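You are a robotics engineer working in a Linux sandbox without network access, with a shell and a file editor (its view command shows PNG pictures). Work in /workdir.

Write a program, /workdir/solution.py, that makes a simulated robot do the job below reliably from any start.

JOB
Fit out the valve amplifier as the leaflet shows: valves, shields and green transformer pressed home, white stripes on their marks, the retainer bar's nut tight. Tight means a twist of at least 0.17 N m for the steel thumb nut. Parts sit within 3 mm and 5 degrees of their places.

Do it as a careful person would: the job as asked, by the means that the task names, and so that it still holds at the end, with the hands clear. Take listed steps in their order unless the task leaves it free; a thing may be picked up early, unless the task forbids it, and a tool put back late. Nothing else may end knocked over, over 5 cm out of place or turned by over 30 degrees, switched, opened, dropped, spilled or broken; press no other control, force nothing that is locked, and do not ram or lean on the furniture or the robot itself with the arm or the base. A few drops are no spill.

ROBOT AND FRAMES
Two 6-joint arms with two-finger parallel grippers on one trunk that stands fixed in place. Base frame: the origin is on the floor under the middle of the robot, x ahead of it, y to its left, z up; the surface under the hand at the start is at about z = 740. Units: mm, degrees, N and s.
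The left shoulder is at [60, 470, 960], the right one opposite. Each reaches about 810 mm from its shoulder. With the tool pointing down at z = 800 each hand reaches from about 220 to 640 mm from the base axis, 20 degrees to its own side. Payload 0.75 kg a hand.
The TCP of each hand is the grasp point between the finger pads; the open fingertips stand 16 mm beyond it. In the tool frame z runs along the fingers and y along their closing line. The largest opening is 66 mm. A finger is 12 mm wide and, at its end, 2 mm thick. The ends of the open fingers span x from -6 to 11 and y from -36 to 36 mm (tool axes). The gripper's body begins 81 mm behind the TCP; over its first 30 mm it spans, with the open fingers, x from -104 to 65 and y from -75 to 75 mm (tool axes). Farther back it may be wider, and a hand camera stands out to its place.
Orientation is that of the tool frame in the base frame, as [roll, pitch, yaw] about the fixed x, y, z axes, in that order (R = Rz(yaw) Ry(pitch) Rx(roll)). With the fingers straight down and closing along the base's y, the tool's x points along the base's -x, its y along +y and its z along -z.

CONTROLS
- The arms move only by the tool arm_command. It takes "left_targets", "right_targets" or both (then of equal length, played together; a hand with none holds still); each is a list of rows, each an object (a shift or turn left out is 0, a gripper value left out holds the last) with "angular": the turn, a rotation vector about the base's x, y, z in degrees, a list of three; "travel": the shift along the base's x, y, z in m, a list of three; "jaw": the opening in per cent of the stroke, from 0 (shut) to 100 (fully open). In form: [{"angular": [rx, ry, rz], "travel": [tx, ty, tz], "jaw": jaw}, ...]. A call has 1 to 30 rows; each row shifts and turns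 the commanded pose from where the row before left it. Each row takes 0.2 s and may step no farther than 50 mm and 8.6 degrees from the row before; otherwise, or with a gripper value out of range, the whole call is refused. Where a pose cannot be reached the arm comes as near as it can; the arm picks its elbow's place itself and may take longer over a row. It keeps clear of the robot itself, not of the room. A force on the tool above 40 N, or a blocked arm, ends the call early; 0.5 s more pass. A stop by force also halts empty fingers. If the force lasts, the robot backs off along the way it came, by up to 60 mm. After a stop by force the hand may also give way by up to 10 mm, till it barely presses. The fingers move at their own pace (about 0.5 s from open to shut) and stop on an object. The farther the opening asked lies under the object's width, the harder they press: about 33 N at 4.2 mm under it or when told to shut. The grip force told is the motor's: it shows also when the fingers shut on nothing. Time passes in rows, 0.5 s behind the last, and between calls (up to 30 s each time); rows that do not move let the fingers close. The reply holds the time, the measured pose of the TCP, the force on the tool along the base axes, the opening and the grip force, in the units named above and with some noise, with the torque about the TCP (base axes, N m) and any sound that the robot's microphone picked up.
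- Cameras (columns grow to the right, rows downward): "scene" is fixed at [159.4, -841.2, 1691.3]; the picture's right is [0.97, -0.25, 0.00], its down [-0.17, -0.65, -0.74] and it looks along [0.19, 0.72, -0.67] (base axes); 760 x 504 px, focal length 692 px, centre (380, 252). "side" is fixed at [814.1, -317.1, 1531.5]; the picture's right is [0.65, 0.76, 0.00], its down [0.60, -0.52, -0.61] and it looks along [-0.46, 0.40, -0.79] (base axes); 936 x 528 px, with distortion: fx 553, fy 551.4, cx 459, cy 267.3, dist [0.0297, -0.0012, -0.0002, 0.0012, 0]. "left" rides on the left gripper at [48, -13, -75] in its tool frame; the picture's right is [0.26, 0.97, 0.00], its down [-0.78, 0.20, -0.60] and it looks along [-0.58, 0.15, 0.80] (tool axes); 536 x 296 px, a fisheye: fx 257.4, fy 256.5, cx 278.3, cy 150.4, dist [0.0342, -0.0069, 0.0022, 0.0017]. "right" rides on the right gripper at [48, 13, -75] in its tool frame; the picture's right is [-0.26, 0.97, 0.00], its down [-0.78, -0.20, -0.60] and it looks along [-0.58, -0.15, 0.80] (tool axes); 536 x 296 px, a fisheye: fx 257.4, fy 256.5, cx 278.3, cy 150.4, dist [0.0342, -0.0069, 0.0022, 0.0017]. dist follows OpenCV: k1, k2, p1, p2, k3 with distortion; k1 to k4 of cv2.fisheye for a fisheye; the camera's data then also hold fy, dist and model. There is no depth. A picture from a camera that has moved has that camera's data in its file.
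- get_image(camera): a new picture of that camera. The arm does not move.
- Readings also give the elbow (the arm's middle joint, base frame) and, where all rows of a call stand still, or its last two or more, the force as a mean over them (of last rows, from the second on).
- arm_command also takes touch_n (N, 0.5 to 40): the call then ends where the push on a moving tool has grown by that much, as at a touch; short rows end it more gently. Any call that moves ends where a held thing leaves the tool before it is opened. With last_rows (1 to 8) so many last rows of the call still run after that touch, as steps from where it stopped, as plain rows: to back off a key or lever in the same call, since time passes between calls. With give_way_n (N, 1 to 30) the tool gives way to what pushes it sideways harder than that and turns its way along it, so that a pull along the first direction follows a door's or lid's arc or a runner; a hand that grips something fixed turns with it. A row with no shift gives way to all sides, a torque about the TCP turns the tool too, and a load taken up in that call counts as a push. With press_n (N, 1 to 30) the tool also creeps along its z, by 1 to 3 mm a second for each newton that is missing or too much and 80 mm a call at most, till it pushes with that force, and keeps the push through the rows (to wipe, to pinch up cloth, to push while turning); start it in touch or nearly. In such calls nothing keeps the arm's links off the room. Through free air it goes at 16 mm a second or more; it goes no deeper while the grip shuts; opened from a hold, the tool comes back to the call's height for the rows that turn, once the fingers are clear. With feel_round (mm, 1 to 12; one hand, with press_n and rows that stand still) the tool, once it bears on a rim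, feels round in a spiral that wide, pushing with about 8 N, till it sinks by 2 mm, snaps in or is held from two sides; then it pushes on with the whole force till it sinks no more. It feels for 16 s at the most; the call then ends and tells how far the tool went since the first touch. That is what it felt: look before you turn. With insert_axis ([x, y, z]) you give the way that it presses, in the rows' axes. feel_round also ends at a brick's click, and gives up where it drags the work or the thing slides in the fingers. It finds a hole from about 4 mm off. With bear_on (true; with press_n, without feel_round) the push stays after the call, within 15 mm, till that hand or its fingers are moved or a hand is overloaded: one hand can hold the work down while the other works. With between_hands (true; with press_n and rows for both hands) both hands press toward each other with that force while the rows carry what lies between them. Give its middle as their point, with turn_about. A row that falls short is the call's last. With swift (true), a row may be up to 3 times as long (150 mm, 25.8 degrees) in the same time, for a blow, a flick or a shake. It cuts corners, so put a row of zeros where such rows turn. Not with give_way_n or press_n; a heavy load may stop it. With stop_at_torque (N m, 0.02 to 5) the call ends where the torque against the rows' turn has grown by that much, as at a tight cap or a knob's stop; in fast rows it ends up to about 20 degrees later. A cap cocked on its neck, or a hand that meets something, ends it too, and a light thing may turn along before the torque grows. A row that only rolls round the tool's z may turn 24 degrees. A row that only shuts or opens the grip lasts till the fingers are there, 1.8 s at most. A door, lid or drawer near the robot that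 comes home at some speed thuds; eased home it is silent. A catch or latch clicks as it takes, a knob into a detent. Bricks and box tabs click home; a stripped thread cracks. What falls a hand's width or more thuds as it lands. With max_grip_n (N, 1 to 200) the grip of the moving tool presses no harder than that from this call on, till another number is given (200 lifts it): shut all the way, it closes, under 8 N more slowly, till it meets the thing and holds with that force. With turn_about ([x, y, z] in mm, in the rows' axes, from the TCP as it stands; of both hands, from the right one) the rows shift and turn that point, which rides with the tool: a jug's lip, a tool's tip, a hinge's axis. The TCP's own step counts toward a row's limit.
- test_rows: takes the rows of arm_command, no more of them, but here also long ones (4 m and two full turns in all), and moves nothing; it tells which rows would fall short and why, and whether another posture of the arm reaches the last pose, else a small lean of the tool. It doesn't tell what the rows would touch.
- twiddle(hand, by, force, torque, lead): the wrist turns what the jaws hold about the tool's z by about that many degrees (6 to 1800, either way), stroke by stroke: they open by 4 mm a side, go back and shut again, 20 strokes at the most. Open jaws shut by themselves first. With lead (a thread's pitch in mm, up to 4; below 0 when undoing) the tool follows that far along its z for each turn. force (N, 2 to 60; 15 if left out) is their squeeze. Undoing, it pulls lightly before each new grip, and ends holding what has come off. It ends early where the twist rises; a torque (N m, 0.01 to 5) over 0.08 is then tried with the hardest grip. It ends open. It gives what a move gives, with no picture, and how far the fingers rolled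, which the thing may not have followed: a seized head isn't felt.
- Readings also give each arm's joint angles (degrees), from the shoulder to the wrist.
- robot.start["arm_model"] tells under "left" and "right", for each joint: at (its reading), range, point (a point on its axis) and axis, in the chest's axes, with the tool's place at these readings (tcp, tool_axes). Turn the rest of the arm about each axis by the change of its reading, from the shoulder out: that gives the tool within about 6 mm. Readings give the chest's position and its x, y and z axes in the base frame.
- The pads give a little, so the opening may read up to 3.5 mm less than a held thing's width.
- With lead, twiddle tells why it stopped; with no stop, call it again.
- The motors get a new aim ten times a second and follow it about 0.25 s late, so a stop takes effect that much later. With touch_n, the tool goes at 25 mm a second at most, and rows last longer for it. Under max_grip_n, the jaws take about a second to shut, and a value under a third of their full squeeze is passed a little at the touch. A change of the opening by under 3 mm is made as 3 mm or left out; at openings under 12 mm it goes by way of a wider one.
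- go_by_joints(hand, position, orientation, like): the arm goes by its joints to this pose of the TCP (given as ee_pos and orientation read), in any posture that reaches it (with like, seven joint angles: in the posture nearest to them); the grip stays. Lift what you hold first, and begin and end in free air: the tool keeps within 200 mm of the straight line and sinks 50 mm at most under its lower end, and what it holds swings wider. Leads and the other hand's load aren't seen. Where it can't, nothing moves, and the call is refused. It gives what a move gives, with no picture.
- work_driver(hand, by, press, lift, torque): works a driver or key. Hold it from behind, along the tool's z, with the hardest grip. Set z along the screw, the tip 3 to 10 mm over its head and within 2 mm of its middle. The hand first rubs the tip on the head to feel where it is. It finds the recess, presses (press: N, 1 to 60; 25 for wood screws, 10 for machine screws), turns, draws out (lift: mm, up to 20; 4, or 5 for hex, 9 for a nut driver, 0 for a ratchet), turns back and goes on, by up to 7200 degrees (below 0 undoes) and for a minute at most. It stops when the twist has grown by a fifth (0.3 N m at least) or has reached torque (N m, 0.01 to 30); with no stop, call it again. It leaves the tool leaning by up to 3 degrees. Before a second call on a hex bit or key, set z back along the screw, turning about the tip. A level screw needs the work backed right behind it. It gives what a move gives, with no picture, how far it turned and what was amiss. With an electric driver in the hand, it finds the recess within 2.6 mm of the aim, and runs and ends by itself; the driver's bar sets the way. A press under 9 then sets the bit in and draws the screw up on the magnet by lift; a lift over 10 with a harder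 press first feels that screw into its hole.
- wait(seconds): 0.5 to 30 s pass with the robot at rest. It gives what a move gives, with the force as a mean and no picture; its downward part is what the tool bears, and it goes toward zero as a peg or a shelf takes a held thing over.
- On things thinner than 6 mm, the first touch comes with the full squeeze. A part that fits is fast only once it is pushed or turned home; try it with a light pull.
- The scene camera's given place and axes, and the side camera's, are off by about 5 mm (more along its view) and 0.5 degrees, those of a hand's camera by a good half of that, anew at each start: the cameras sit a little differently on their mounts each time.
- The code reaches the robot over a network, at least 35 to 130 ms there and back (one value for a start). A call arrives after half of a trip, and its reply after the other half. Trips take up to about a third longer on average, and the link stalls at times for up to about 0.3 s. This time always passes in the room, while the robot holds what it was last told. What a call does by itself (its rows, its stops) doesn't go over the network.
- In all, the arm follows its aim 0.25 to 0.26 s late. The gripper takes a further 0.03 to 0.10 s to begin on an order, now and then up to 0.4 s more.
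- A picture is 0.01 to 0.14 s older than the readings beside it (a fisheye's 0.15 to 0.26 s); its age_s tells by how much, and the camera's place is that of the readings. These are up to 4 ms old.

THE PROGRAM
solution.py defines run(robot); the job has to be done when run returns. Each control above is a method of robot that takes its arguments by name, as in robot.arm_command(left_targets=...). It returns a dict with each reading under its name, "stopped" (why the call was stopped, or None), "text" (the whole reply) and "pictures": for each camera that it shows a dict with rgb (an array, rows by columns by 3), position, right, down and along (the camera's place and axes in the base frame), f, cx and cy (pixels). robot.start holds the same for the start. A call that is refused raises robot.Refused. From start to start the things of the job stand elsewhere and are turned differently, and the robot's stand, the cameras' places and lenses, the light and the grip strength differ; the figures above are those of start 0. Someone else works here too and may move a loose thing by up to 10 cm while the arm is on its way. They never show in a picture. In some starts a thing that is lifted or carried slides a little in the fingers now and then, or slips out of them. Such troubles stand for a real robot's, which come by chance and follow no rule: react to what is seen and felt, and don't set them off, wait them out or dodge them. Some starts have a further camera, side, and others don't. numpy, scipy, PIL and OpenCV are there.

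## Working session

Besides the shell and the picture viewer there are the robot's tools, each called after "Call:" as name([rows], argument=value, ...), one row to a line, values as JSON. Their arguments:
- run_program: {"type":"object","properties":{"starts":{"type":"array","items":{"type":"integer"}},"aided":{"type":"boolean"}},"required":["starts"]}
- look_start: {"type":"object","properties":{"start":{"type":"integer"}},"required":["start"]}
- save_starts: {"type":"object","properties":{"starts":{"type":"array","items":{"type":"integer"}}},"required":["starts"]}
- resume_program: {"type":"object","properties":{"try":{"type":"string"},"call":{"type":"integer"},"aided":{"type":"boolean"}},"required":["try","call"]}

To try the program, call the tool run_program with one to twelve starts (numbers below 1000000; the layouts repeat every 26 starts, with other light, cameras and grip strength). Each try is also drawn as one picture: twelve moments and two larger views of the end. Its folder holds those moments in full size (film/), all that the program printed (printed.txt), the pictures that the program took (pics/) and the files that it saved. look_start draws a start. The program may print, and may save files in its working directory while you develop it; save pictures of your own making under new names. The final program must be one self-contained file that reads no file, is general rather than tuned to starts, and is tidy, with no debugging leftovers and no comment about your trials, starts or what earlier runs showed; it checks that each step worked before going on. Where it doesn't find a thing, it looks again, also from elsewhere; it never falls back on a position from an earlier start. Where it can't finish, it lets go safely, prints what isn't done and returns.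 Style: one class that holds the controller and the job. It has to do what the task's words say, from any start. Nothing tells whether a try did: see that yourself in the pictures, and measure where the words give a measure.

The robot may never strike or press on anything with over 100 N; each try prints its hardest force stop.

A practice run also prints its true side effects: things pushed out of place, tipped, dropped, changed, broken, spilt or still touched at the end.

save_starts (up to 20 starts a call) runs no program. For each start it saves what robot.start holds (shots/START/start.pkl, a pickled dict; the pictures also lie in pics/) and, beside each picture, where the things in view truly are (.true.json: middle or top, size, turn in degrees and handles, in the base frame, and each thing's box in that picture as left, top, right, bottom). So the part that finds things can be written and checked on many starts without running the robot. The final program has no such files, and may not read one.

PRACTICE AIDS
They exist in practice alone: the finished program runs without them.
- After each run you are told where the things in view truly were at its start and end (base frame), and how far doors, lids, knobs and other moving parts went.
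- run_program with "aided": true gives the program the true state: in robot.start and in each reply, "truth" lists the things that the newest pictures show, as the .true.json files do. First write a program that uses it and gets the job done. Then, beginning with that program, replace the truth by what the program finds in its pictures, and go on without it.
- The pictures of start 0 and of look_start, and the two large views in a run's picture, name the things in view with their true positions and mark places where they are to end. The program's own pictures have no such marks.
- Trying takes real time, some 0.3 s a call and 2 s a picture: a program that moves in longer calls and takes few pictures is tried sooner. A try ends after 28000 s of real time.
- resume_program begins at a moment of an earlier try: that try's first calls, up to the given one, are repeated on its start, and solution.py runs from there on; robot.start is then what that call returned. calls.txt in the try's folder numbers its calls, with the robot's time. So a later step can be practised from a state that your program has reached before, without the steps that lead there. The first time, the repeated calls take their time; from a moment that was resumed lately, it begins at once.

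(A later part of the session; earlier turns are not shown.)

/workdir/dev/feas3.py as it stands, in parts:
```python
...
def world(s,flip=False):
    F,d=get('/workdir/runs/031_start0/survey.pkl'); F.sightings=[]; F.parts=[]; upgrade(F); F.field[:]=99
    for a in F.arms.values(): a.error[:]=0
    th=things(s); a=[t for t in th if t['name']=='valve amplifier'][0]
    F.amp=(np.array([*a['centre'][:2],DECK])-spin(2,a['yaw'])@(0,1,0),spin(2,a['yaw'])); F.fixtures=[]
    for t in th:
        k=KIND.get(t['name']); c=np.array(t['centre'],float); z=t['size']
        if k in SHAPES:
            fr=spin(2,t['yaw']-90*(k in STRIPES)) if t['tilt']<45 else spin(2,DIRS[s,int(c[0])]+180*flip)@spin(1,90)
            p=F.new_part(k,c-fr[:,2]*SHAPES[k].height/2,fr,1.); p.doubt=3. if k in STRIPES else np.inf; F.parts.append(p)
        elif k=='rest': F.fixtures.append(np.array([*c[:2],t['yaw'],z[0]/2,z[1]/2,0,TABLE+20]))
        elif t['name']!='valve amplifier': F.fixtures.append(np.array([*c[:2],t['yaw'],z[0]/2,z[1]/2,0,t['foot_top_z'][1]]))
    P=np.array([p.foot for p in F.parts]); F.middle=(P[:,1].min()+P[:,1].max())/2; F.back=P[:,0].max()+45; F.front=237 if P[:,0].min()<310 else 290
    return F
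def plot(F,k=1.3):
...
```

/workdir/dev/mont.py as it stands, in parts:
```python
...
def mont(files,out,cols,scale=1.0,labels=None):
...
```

View /tmp/m.png

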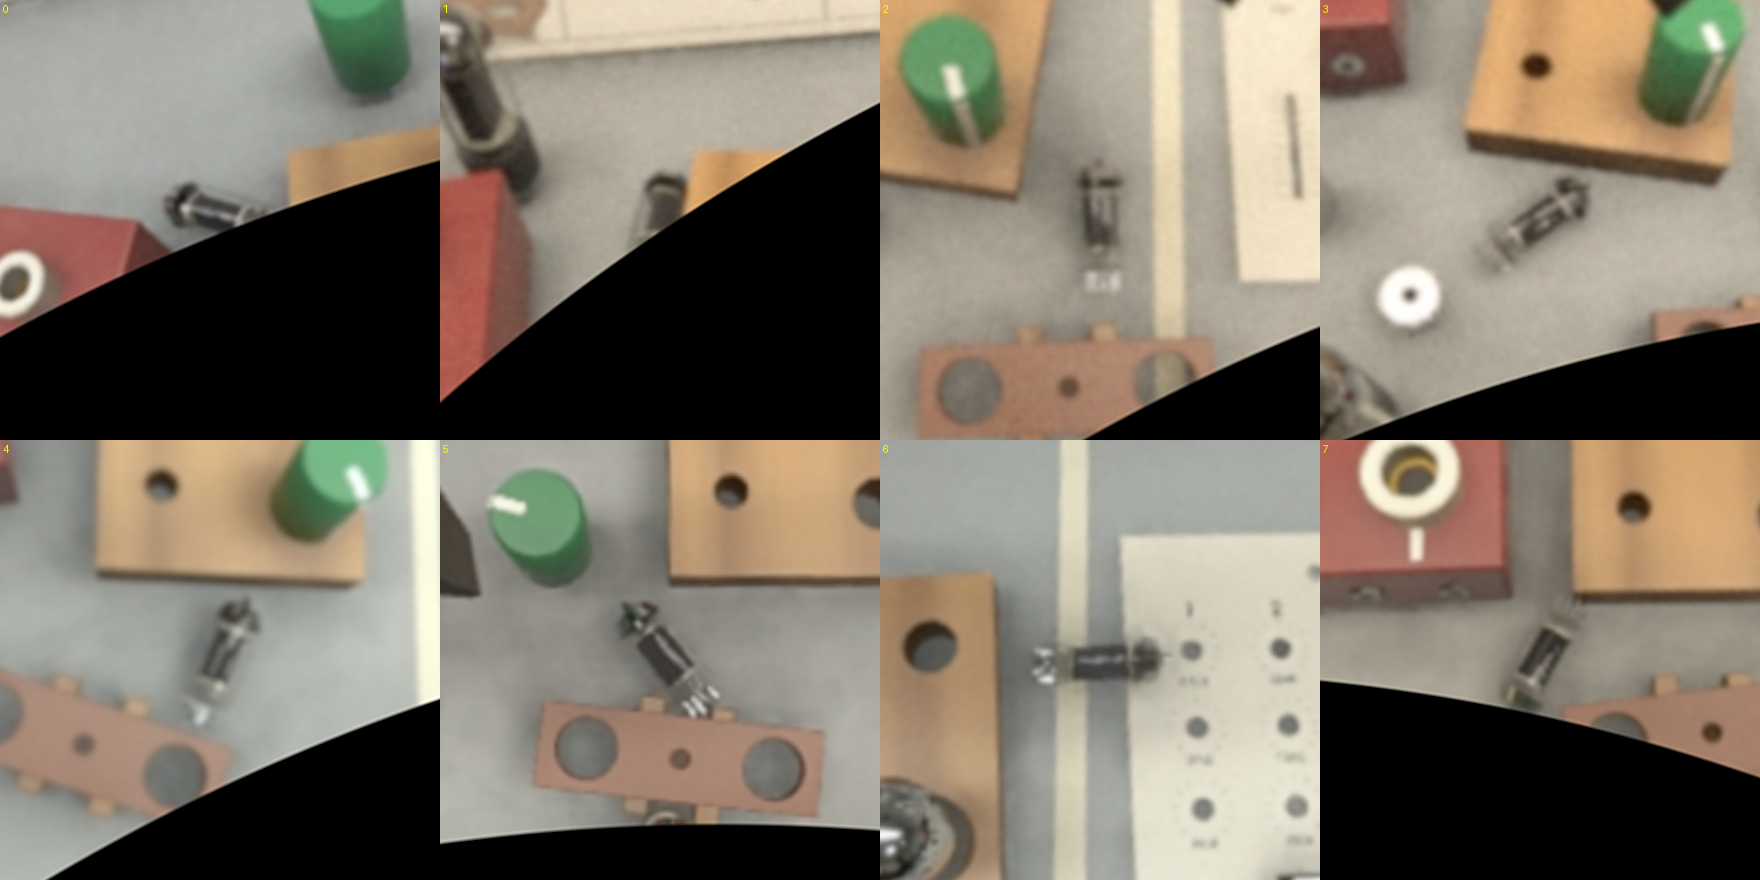

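```bash
cd /workdir/dev; export PYTHONPATH=$PYTHONPATH:.; sed -i 's/F.sightings=\[\]; F.parts=\[\]; upgrade(F);/F.parts=[]; upgrade(F); F.sightings=[];/' feas3.py
(python3 feas3.py 0 1 2 3 4 5 6 7 8 9 10 11 12 > /tmp/f1.txt &  python3 feas3.py 13 14 15 16 17 18 19 20 21 22 23 24 25 > /tmp/f2.txt; wait); cat /tmp/f1.txt /tmp/f2.txt; python3 -c "
from feas3 import *
mont([plot(world(s)) for s in (1,3,6,10,12,15)],'/tmp/m.png',3,.8,[1,3,6,10,12,15])"
```

```text
Still running in the background as job /tmp/bash_jobs.1000/d93f97973a82 (pid 8087).
```

View /tmp/m.png

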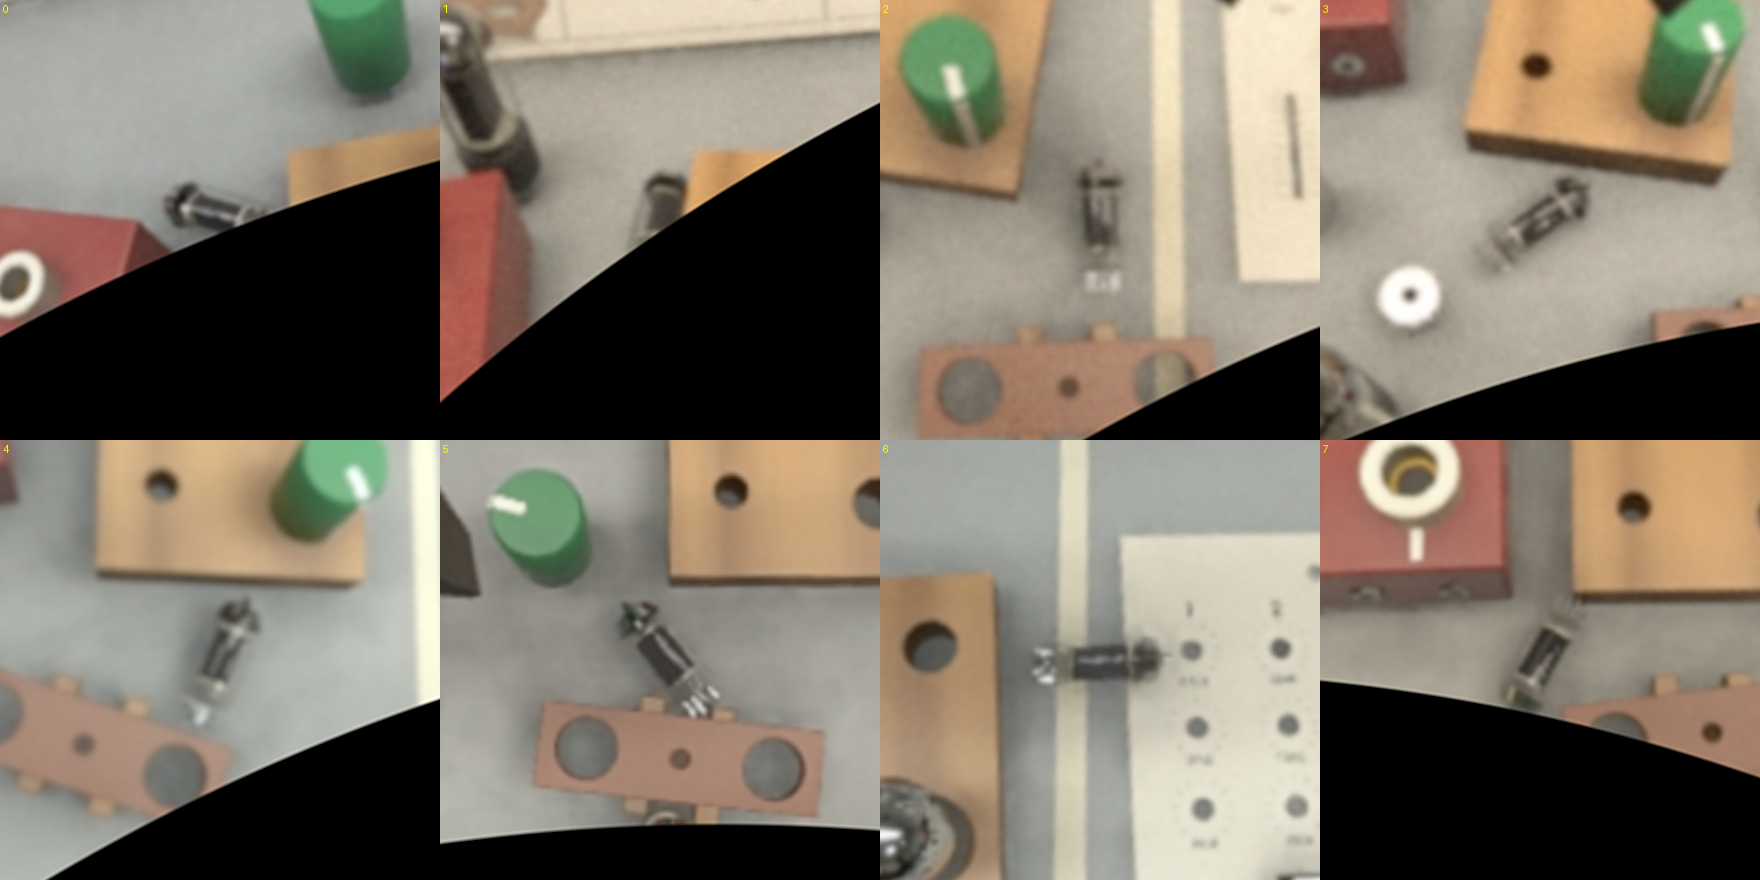

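```bash
cat /tmp/f1.txt /tmp/f2.txt
```

```text
0 69s yaw-93 WORST 4.1 >laR 10/25 | >laR 8/35 | laL 8/30 | smR 8/45 | laR 9/30 | grR 10/15 | smR 9/30 | smL 11/15 | shL 9/15 | shL 9/15 | shL 9/15 | baL 6/30 | nuL 4/25
1 92s yaw76 WORST -21.6 smL 10/40 | smL 10/15 | >sm_L -22/65 | smL 10/40 | >grR -4/-35 | grL 10/20 | laL 7/40 | >laR 11/15 | laL 11/25 | shL 9/10 | shL 9/20 | shL 9/15 | baL 6/15 | nuL 7/0
2 54s yaw-89 WORST 5.9 laR 8/40 | grL 9/-5 | smL 10/20 | smL 10/10 | smL 10/10 | laL 9/35 | shL 8/30 | shL 9/15 | shL 9/15 | baL 6/15 | nuL 6/10
3 100s yaw-89 WORST -11.4 >smL -1/25 | laR 8/45 | grR 2/55 | >smR 9/40 | >smR 9/40 | smL 10/15 | smL 10/15 | smL 10/-5 | laL 10/20 | shL 9/15 | shL 9/15 | shL 9/15 | baL 6/30 | >nuL -11/20 | nuL 5/25
4 129s yaw-89 WORST -4.7 >smL 1/40 | smL 10/5 | smL 11/15 | >sm_R -5/65 | smR 8/35 | grR 11/15 | >laR 10/20 | >laR 9/35 | laL 9/20 | laR 10/20 | shR 9/15 | shL 9/15 | shL 9/15 | baR 6/30 | nuR 4/25
5 60s yaw88 WORST 4.5 >grR 9/20 | grL 8/30 | smR 9/45 | smR 9/20 | smR 10/15 | laR 10/20 | laL 9/20 | shR 7/40 | shR 9/30 | shR 9/30 | baR 6/20 | nuR 5/25
13 55s yaw-86 WORST 2.5 >laR 8/20 | laL 7/40 | laR 8/40 | smR 10/25 | grR 10/15 | smL 10/20 | smL 10/20 | shR 9/20 | shL 9/15 | shL 9/15 | baL 5/50 | nuL 2/45
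14 98s yaw-82 WORST 0.8 laR 8/40 | >laR 5/-60 | laL 8/35 | smR 10/25 | grR 10/15 | smL 10/15 | sm_R 5/50 | shL 9/20 | shL 9/15 | shL 9/15 | baL 1/35 | nuR 3/40
15 108s yaw-174 WORST -0.3 >laR 6/20 | laR 4/40 | >smR 8/15 | >sm_R -0/60 | >smR 6/35 | smL 6/55 | smL 10/40 | smR 7/50 | grR 9/40 | laR 11/20 | >shR 5/30 | shL 4/45 | shL 8/40 | shL 8/30 | baR 6/25 | nuR 4/30
16 80s yaw-176 WORST 3.3 >laR 4/45 | >laR 4/10 | laL 3/50 | >smR 10/30 | smL 9/35 | smL 10/25 | smL 8/-10 | laL 10/30 | grL 10/15 | shL 8/35 | shL 9/25 | shL 9/15 | baL 6/40 | nuL 4/35
17 79s yaw-174 WORST 6.0 laL 7/20 | >smR 11/35 | >sm_R 7/50 | smL 8/45 | smL 10/10 | smL 7/40 | grL 9/-5 | laR 10/40 | shL 9/15 | shL 9/5 | shL 9/15 | baL 6/15 | nuL 6/10
18 108s yaw-88 WORST -2.2 >shL 10/30 | laL 7/35 | grL 11/15 | smL 10/15 | >smR 3/60 | smL 10/35 | sm_L -2/70 | laL 8/40 | shL 8/15 | shL 9/15 | shL 9/15 | baL 6/15 | nuL 7/5
19 75s yaw-90 WORST 3.3 >shR 3/40 | laR 7/30 | smR 11/15 | smR 10/10 | smL 10/15 | grR 10/20 | laR 11/15 | shR 9/15 | shL 9/15 | shL 9/15 | baR 6/15 | nuR 6/15
20 97s yaw-94 WORST 3.0 smR 9/40 | laR 8/40 | grR 10/15 | smL 11/15 | >smR 3/-15 | smL 11/15 | >laR 10/15 | laL 10/15 | shL 8/20 | shL 9/15 | shL 9/15 | baL 6/20 | nuL 5/20
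21 73s yaw-90 WORST 4.2 smL 4/25 | grR 11/15 | laR 10/30 | smL 9/25 | smL 10/15 | >laR 9/50 | laL 10/15 | shL 9/15 | shL 9/15 | shL 9/15 | baL 6/20 | nuL 5/20
22 59s yaw-90 WORST 6.2 laR 7/45 | grR 6/50 | smL 7/10 | smL 9/35 | smL 10/5 | laL 9/35 | shL 9/15 | shL 9/15 | shL 9/15 | baL 6/15 | nuL 7/5
23 76s yaw-90 WORST 4.8 smR 10/20 | grR 11/15 | laR 9/35 | smR 8/50 | smL 9/15 | >laL 6/45 | laL 10/15 | shL 9/15 | shL 9/15 | shL 9/15 | baL 6/20 | nuL 5/20
24 70s yaw-97 WORST 2.7 >laR 5/30 | >laR 5/35 | laL 4/40 | laR 7/35 | smR 10/30 | smL 10/20 | grR 10/20 | >smR 11/15 | smL 10/15 | shR 8/30 | shL 9/25 | shL 9/15 | baR 5/50 | nuR 3/45
25 65s yaw-95 WORST 3.6 >laR 7/30 | >laR 6/-55 | laL 6/40 | smR 10/15 | laR 10/35 | grR 10/15 | smR 9/30 | smL 10/20 | shR 9/15 | shL 9/15 | shL 9/15 | baR 6/35 | nuR 4/35
```

View /tmp/m.png

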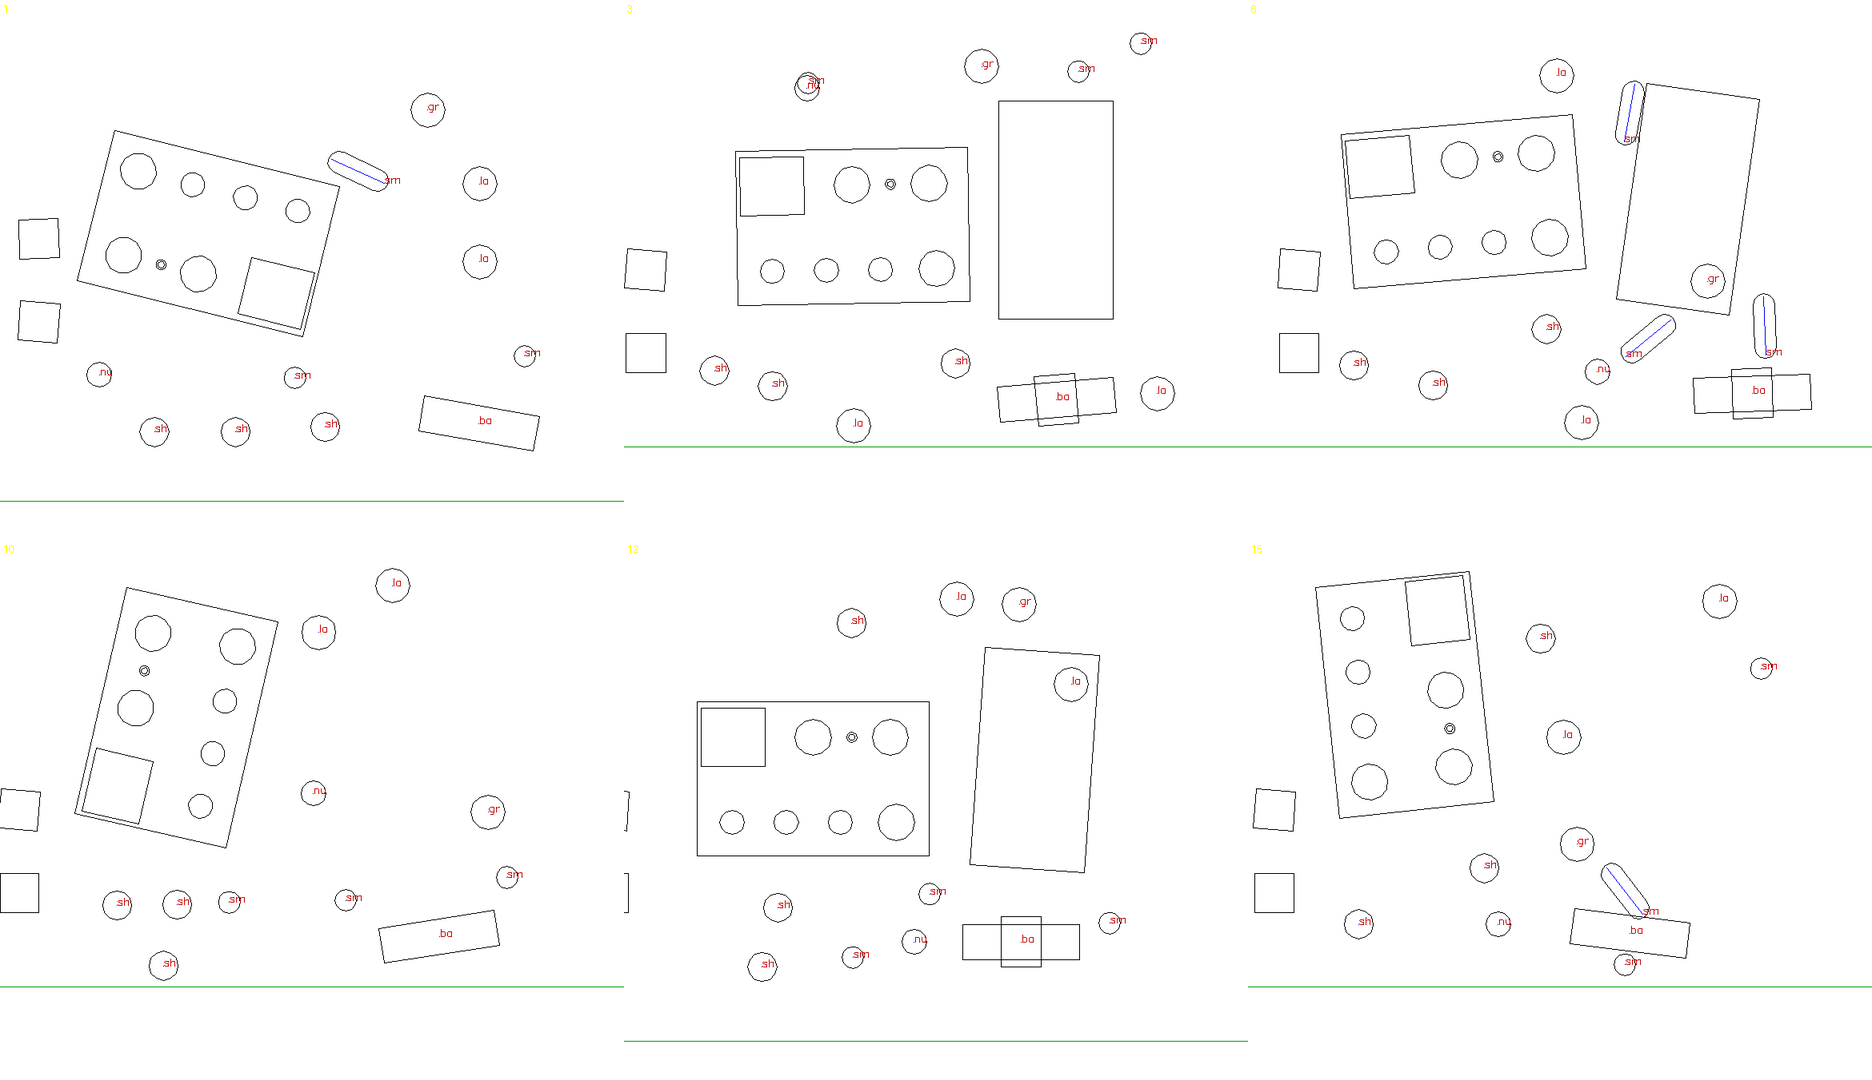

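```bash
cat /tmp/bash_jobs.1000/d93f97973a82/stderr | tail -8; cd /workdir; sed -n '/def amp_solids/,/def amp_outline/p' src/30_amp.py; grep -n "def " src/30_amp.py; grep -h "HEARD" runs/044_start*/printed.txt | sed 's/.*heard/heard/' | sort | uniq -c; grep -A1 -h "HEARD.*snap" runs/044_start*/printed.txt | grep -v "HEARD\|^--" | awk '{print $2}' | sed 's/(.*//' | sort | uniq -c
```

```text
  File "/workdir/dev/feas3.py", line 32, in simulate
    m=F.next_move(k,q); p=m.part; ax=p.frame.T@m.axes; lean=np.degrees(np.arctan2(np.cross(ax[:, 1], UP) @ ax[:, 2], -ax[2, 2]))
  File "/tmp/core_8091.py", line 1385, in next_move
    move = max(options, key=lambda move: min(move.merit, 6.0) + 0.01 * move.part.foot[0] - 1.5 * (move.aside is not None) - 0.7 * move.part.misses)
  File "/tmp/core_8091.py", line 1385, in <lambda>
    move = max(options, key=lambda move: min(move.merit, 6.0) + 0.01 * move.part.foot[0] - 1.5 * (move.aside is not None) - 0.7 * move.part.misses)
                                                                       ^^^^^^^^^
AttributeError: 'types.SimpleNamespace' object has no attribute 'part'
    def amp_solids(self, amp=None):
        """Rows of x, y, yaw, half length, half width, corner radius and top."""
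        yaw = bearing((amp or self.amp)[1][:, 0])
        shapes = [((0, 1), *DECK_HALF, 0, DECK), (MAINS, *MAINS_HALF, 0, MAINS_TOP), (POST, 0, 0, 5.0, POST_SHOULDER), (POST, 0, 0, 3.0, POST_TOP)]
        shapes += [(spot, 0, 0, RINGS[kind][1], RIM) for kind, spots in SOCKETS.items() for spot in spots]
        return np.array([[*self.on_amp(*spot, DECK, amp)[:2], yaw, *rest] for spot, *rest in shapes])

    @staticmethod
    def distance(points, solids):
        """From each point to the nearest of the solids, which all stand on the bench."""
        nearest = np.full(points.shape[:-1], 99.0)
        for x, y, yaw, half_x, half_y, radius, top in solids:
            dx, dy, above = points[..., 0] - x, points[..., 1] - y, points[..., 2] - top
            if half_x or half_y:
                cos, sin = compass(yaw)[:2]
                dx, dy = np.abs(dx * cos + dy * sin) - half_x, np.abs(dy * cos - dx * sin) - half_y
                aside = np.hypot(np.maximum(dx, 0), np.maximum(dy, 0)) + np.minimum(np.maximum(dx, dy), 0) - radius
            else:
                aside = np.sqrt(dx * dx + dy * dy) - radius
            outside = np.sqrt(np.maximum(aside, 0) ** 2 + np.maximum(above, 0) ** 2)
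            nearest = np.minimum(nearest, outside + np.minimum(np.maximum(aside, above), 0))
        return nearest

    @staticmethod
    def in_sight(eye, points, solids, margin=0.5):
        """Whether the line from each point to the eye clears the solids."""
        way = unit(eye - points)
        start, clear = points + 7.0 * way, np.ones(len(points), bool)
        for x, y, yaw, half_x, half_y, radius, top in solids:
            length = (top + margin - start[:, 2]) / np.maximum(way[:, 2], 0.05)
            origin, ahead = (start - (x, y, 0.0)) @ spin(2, yaw)[:, :2], way @ spin(2, yaw)[:, :2] + 1e-9
            if half_x or half_y:
                half = (np.array([half_x, half_y]) + radius + margin) * np.sign(ahead)
                enter, leave = (-half - origin) / ahead, (half - origin) / ahead
                clear &= np.maximum(np.maximum(*enter.T), 0.0) > np.minimum(np.minimum(*leave.T), length)
            else:
                nearest = np.clip(-np.sum(origin * ahead, axis=1) / np.sum(ahead * ahead, axis=1), 0.0, length)
                clear &= (length < 0.0) | (np.hypot(*(origin + nearest[:, None] * ahead).T) > radius + margin)
        return clear

    @staticmethod
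    def segment(start, end, count, across):
        start, end = np.array(start, float), np.array(end, float)
        points = start + np.linspace(0.12, 0.88, count)[:, None] * (end - start)
        return points, np.tile(unit(end - start), (count, 1)), np.tile(np.array(across, float), (count, 1))

    @staticmethod
    def circle(centre, radius, count, outward=1.0):
        angles = np.arange(count) * 360.0 / count
        return np.array(centre, float) + radius * compass(angles), compass(angles + 90.0), outward * compass(angles)

    def amp_outline(self, eye):
3:    def on_amp(self, x, y, z, amp=None):
7:    def amp_solids(self, amp=None):
15:    def distance(points, solids):
31:    def in_sight(eye, points, solids, margin=0.5):
48:    def segment(start, end, count, across):
54:    def circle(centre, radius, count, outward=1.0):
58:    def amp_outline(self, eye):
78:    def landmarks(self, view, amp):
96:    def sight_amp(self, views, amp, spread, reaches):
98:        def posed(values):
116:    def level_map(self, view, name, height, xs, ys):
121:    def search_amp(self, views, yaws=range(0, 360, 4)):
147:    def sight_fingers(self, view):
157:        def posed(values):
177:    def whitener(information, floor):
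181:    def add_sighting(self, sighting):
187:    def calibrate(self):
192:        def misfit(values):
     18 heard: pop']
     76 heard: snap']
     66 press
      3 seek
      1 settle
      4 touch_down
```

```bash
cd /workdir; sed -n '/def on_amp/,/def amp_outline/p' src/30_amp.py | head -70; sed -n '/def sight_amp/,/def add_sighting/p' src/30_amp.py
```

```text
    def on_amp(self, x, y, z, amp=None):
        place, axes = amp or self.amp
        return place + axes @ (x, y, z - DECK)

    def amp_solids(self, amp=None):
        """Rows of x, y, yaw, half length, half width, corner radius and top."""
        yaw = bearing((amp or self.amp)[1][:, 0])
        shapes = [((0, 1), *DECK_HALF, 0, DECK), (MAINS, *MAINS_HALF, 0, MAINS_TOP), (POST, 0, 0, 5.0, POST_SHOULDER), (POST, 0, 0, 3.0, POST_TOP)]
        shapes += [(spot, 0, 0, RINGS[kind][1], RIM) for kind, spots in SOCKETS.items() for spot in spots]
        return np.array([[*self.on_amp(*spot, DECK, amp)[:2], yaw, *rest] for spot, *rest in shapes])

    @staticmethod
    def distance(points, solids):
        """From each point to the nearest of the solids, which all stand on the bench."""
        nearest = np.full(points.shape[:-1], 99.0)
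        for x, y, yaw, half_x, half_y, radius, top in solids:
            dx, dy, above = points[..., 0] - x, points[..., 1] - y, points[..., 2] - top
            if half_x or half_y:
                cos, sin = compass(yaw)[:2]
                dx, dy = np.abs(dx * cos + dy * sin) - half_x, np.abs(dy * cos - dx * sin) - half_y
                aside = np.hypot(np.maximum(dx, 0), np.maximum(dy, 0)) + np.minimum(np.maximum(dx, dy), 0) - radius
            else:
                aside = np.sqrt(dx * dx + dy * dy) - radius
            outside = np.sqrt(np.maximum(aside, 0) ** 2 + np.maximum(above, 0) ** 2)
            nearest = np.minimum(nearest, outside + np.minimum(np.maximum(aside, above), 0))
        return nearest

    @staticmethod
    def in_sight(eye, points, solids, margin=0.5):
        """Whether the line from each point to the eye clears the solids."""
        way = unit(eye - points)
        start, clear = points + 7.0 * way, np.ones(len(points), bool)
        for x, y, yaw, half_x, half_y, radius, top in solids:
            length = (top + margin - start[:, 2]) / np.maximum(way[:, 2], 0.05)
            origin, ahead = (start - (x, y, 0.0)) @ spin(2, yaw)[:, :2], way @ spin(2, yaw)[:, :2] + 1e-9
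            if half_x or half_y:
                half = (np.array([half_x, half_y]) + radius + margin) * np.sign(ahead)
                enter, leave = (-half - origin) / ahead, (half - origin) / ahead
                clear &= np.maximum(np.maximum(*enter.T), 0.0) > np.minimum(np.minimum(*leave.T), length)
            else:
                nearest = np.clip(-np.sum(origin * ahead, axis=1) / np.sum(ahead * ahead, axis=1), 0.0, length)
                clear &= (length < 0.0) | (np.hypot(*(origin + nearest[:, None] * ahead).T) > radius + margin)
        return clear

    @staticmethod
    def segment(start, end, count, across):
        start, end = np.array(start, float), np.array(end, float)
        points = start + np.linspace(0.12, 0.88, count)[:, None] * (end - start)
        return points, np.tile(unit(end - start), (count, 1)), np.tile(np.array(across, float), (count, 1))

    @staticmethod
    def circle(centre, radius, count, outward=1.0):
        angles = np.arange(count) * 360.0 / count
        return np.array(centre, float) + radius * compass(angles), compass(angles + 90.0), outward * compass(angles)

    def amp_outline(self, eye):
    def sight_amp(self, views, amp, spread, reaches):
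        """Fits the amplifier's pose to some pictures, starting from a guess."""
        def posed(values):
            return amp[0] + values[:3], twist(values[3:]) @ amp[1]

        values, outlines = np.zeros(6), [self.landmarks(view, amp) for view in views]
        for reach in reaches:
            place, axes = posed(values)
            tracks, expected = [], 0
            for view, edges in zip(views, outlines):
                traces = [self.trace(view, place + points @ axes.T, (along @ axes.T, across @ axes.T), name, least, reach)
                          for points, along, across, name, least in edges]
                found, normals, clear, shown = (np.concatenate(column) for column in zip(*traces))
                tracks.append((view, np.vstack([edge[0] for edge in edges])[clear], found[clear], normals[clear]))
                expected += np.sum(shown)
            values, information, misses = self.adjust(lambda values: self.edge_misses(tracks, *posed(values)),
                                                      values, np.zeros(6), np.repeat(spread, 3), 0.25 * reach, 2)
        count = np.sum(np.abs(misses) < 1.0)
        return Record(view=views[0], amp=posed(values), information=information, share=count / max(expected, 20), count=count)

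    def level_map(self, view, name, height, xs, ys):
        """A layer as it would lie on a level, rows along x and columns along y, and where it is seen."""
        pixels = self.project(view, self.grid(xs, ys, height))
        return self.sample(self.layer(view, name), pixels), self.sample(self.layer(view, "open"), pixels)

    def search_amp(self, views, yaws=range(0, 360, 4)):
        """The best match of the amplifier's plan anywhere on the bench."""
        xs, ys, near = np.arange(200.0, 800.0, 3.0), np.arange(-450.0, 450.0, 3.0), np.arange(-150.0, 151.0, 3.0)
        maps = np.zeros((len(xs), len(ys), 3), np.float32)
        for view in views:
            for index, (name, height, level, gain) in enumerate((("red", DECK, 0.3, 5.0), ("white", RIM, 1.1, 4.0), ("light", DECK + 20, 0.45, 6.0))):
                values, seen = self.level_map(view, name, height, xs, ys)
                maps[..., index] += np.clip((values - level) * gain, -1, 1) * seen
        best = (-np.inf, None)
        for yaw in yaws:
            local = np.stack(np.meshgrid(near, near, indexing="ij"), -1) @ spin(2, yaw)[:2, :2]
            beyond = np.max(np.abs(local) - DECK_HALF, axis=-1)
            mains = np.max(np.abs(local - MAINS) - MAINS_HALF, axis=-1) < 0
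            plan = np.zeros(local.shape[:2] + (3,), np.float32)
            plan[..., 0] = (beyond < 0) * ~mains - 1.5 * ((beyond > 0) & (beyond < 15))
            plan[..., 2] = -1.0 * mains
            for kind, spots in SOCKETS.items():
                for spot in spots:
                    off = np.linalg.norm(local - spot, axis=-1) - RINGS[kind][1]
                    plan[off < 0, 0] = -1.0
                    plan[(off < 0) & (off > -6), 1] = 2.0
            _, score, _, (column, row) = cv2.minMaxLoc(cv2.matchTemplate(maps, plan, cv2.TM_CCORR))
            if score > best[0]:
                best = (score, (np.array([xs[row] + 150.0, ys[column] + 150.0, DECK]), spin(2, yaw)))
        return best[1]

    def sight_fingers(self, view):
        """Information on how the camera sits on the hand, from the outline of the open fingertips."""
        edges = []
        for side in (1, -1):
            corners = (FINGER_OUTLINE + (0, view.gap / 2, 0)) * (1, side, 1)
            edges += [self.segment(corners[0], corners[1], 10, (1, 0, 0)), self.segment(corners[2], corners[3], 6, (0, -side, 1)),
                      self.segment(corners[3], corners[4], 10, (-1, -side, 0))]
        points, along, across = (np.vstack(column) for column in zip(*edges))
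        place, axes = view.mount

        def posed(values):
            return place + axes @ values[:3], axes @ twist(values[3:])

        shifts = np.stack(np.meshgrid(np.arange(-7.0, 8), np.arange(-7.0, 8), np.arange(-12.0, 13, 2)), -1).reshape(-1, 3)
        normals = unit(self.project(view, points + across, view.mount) - self.project(view, points, view.mount))
        pixels = self.project(view, points - (shifts @ axes.T)[:, None], view.mount)
        light = np.log(self.layer(view, "light") + 0.1)
        contrast = np.clip(self.sample(light, pixels + 2 * normals) - self.sample(light, pixels - 2 * normals), -0.5, 0.8)
        values = np.append(shifts[contrast.sum(1).argmax()], np.zeros(3))
        for reach in (4, 2):
            found, normals, clear, _ = self.trace(view, points, (along, across), "-light", 0.05, reach, posed(values), False)
            values, information, misses = self.adjust(lambda values: np.sum((self.project(view, points, posed(values)) - found) * normals, axis=1) * clear,
                                                      values, np.zeros(6), np.array([2, 2, 4, 0.25, 0.25, 0.25]), 0.3)
        if np.sum(clear & (np.abs(misses) < 0.6)) >= 32:
            view.arm.tips.append((values, information))
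            view.arm.error[9:] = values if len(view.arm.tips) == 1 else view.arm.error[9:]
            view.layers.pop("open")
            self.place_view(view)

    @staticmethod
    def whitener(information, floor):
        """Matrix that turns a misfit into standard deviations, for data that also have this floor of noise."""
        return np.linalg.inv(np.linalg.cholesky(np.linalg.inv(information + 1e-6 * np.eye(6)) + np.diag(np.square(floor))))

    def add_sighting(self, sighting):
```

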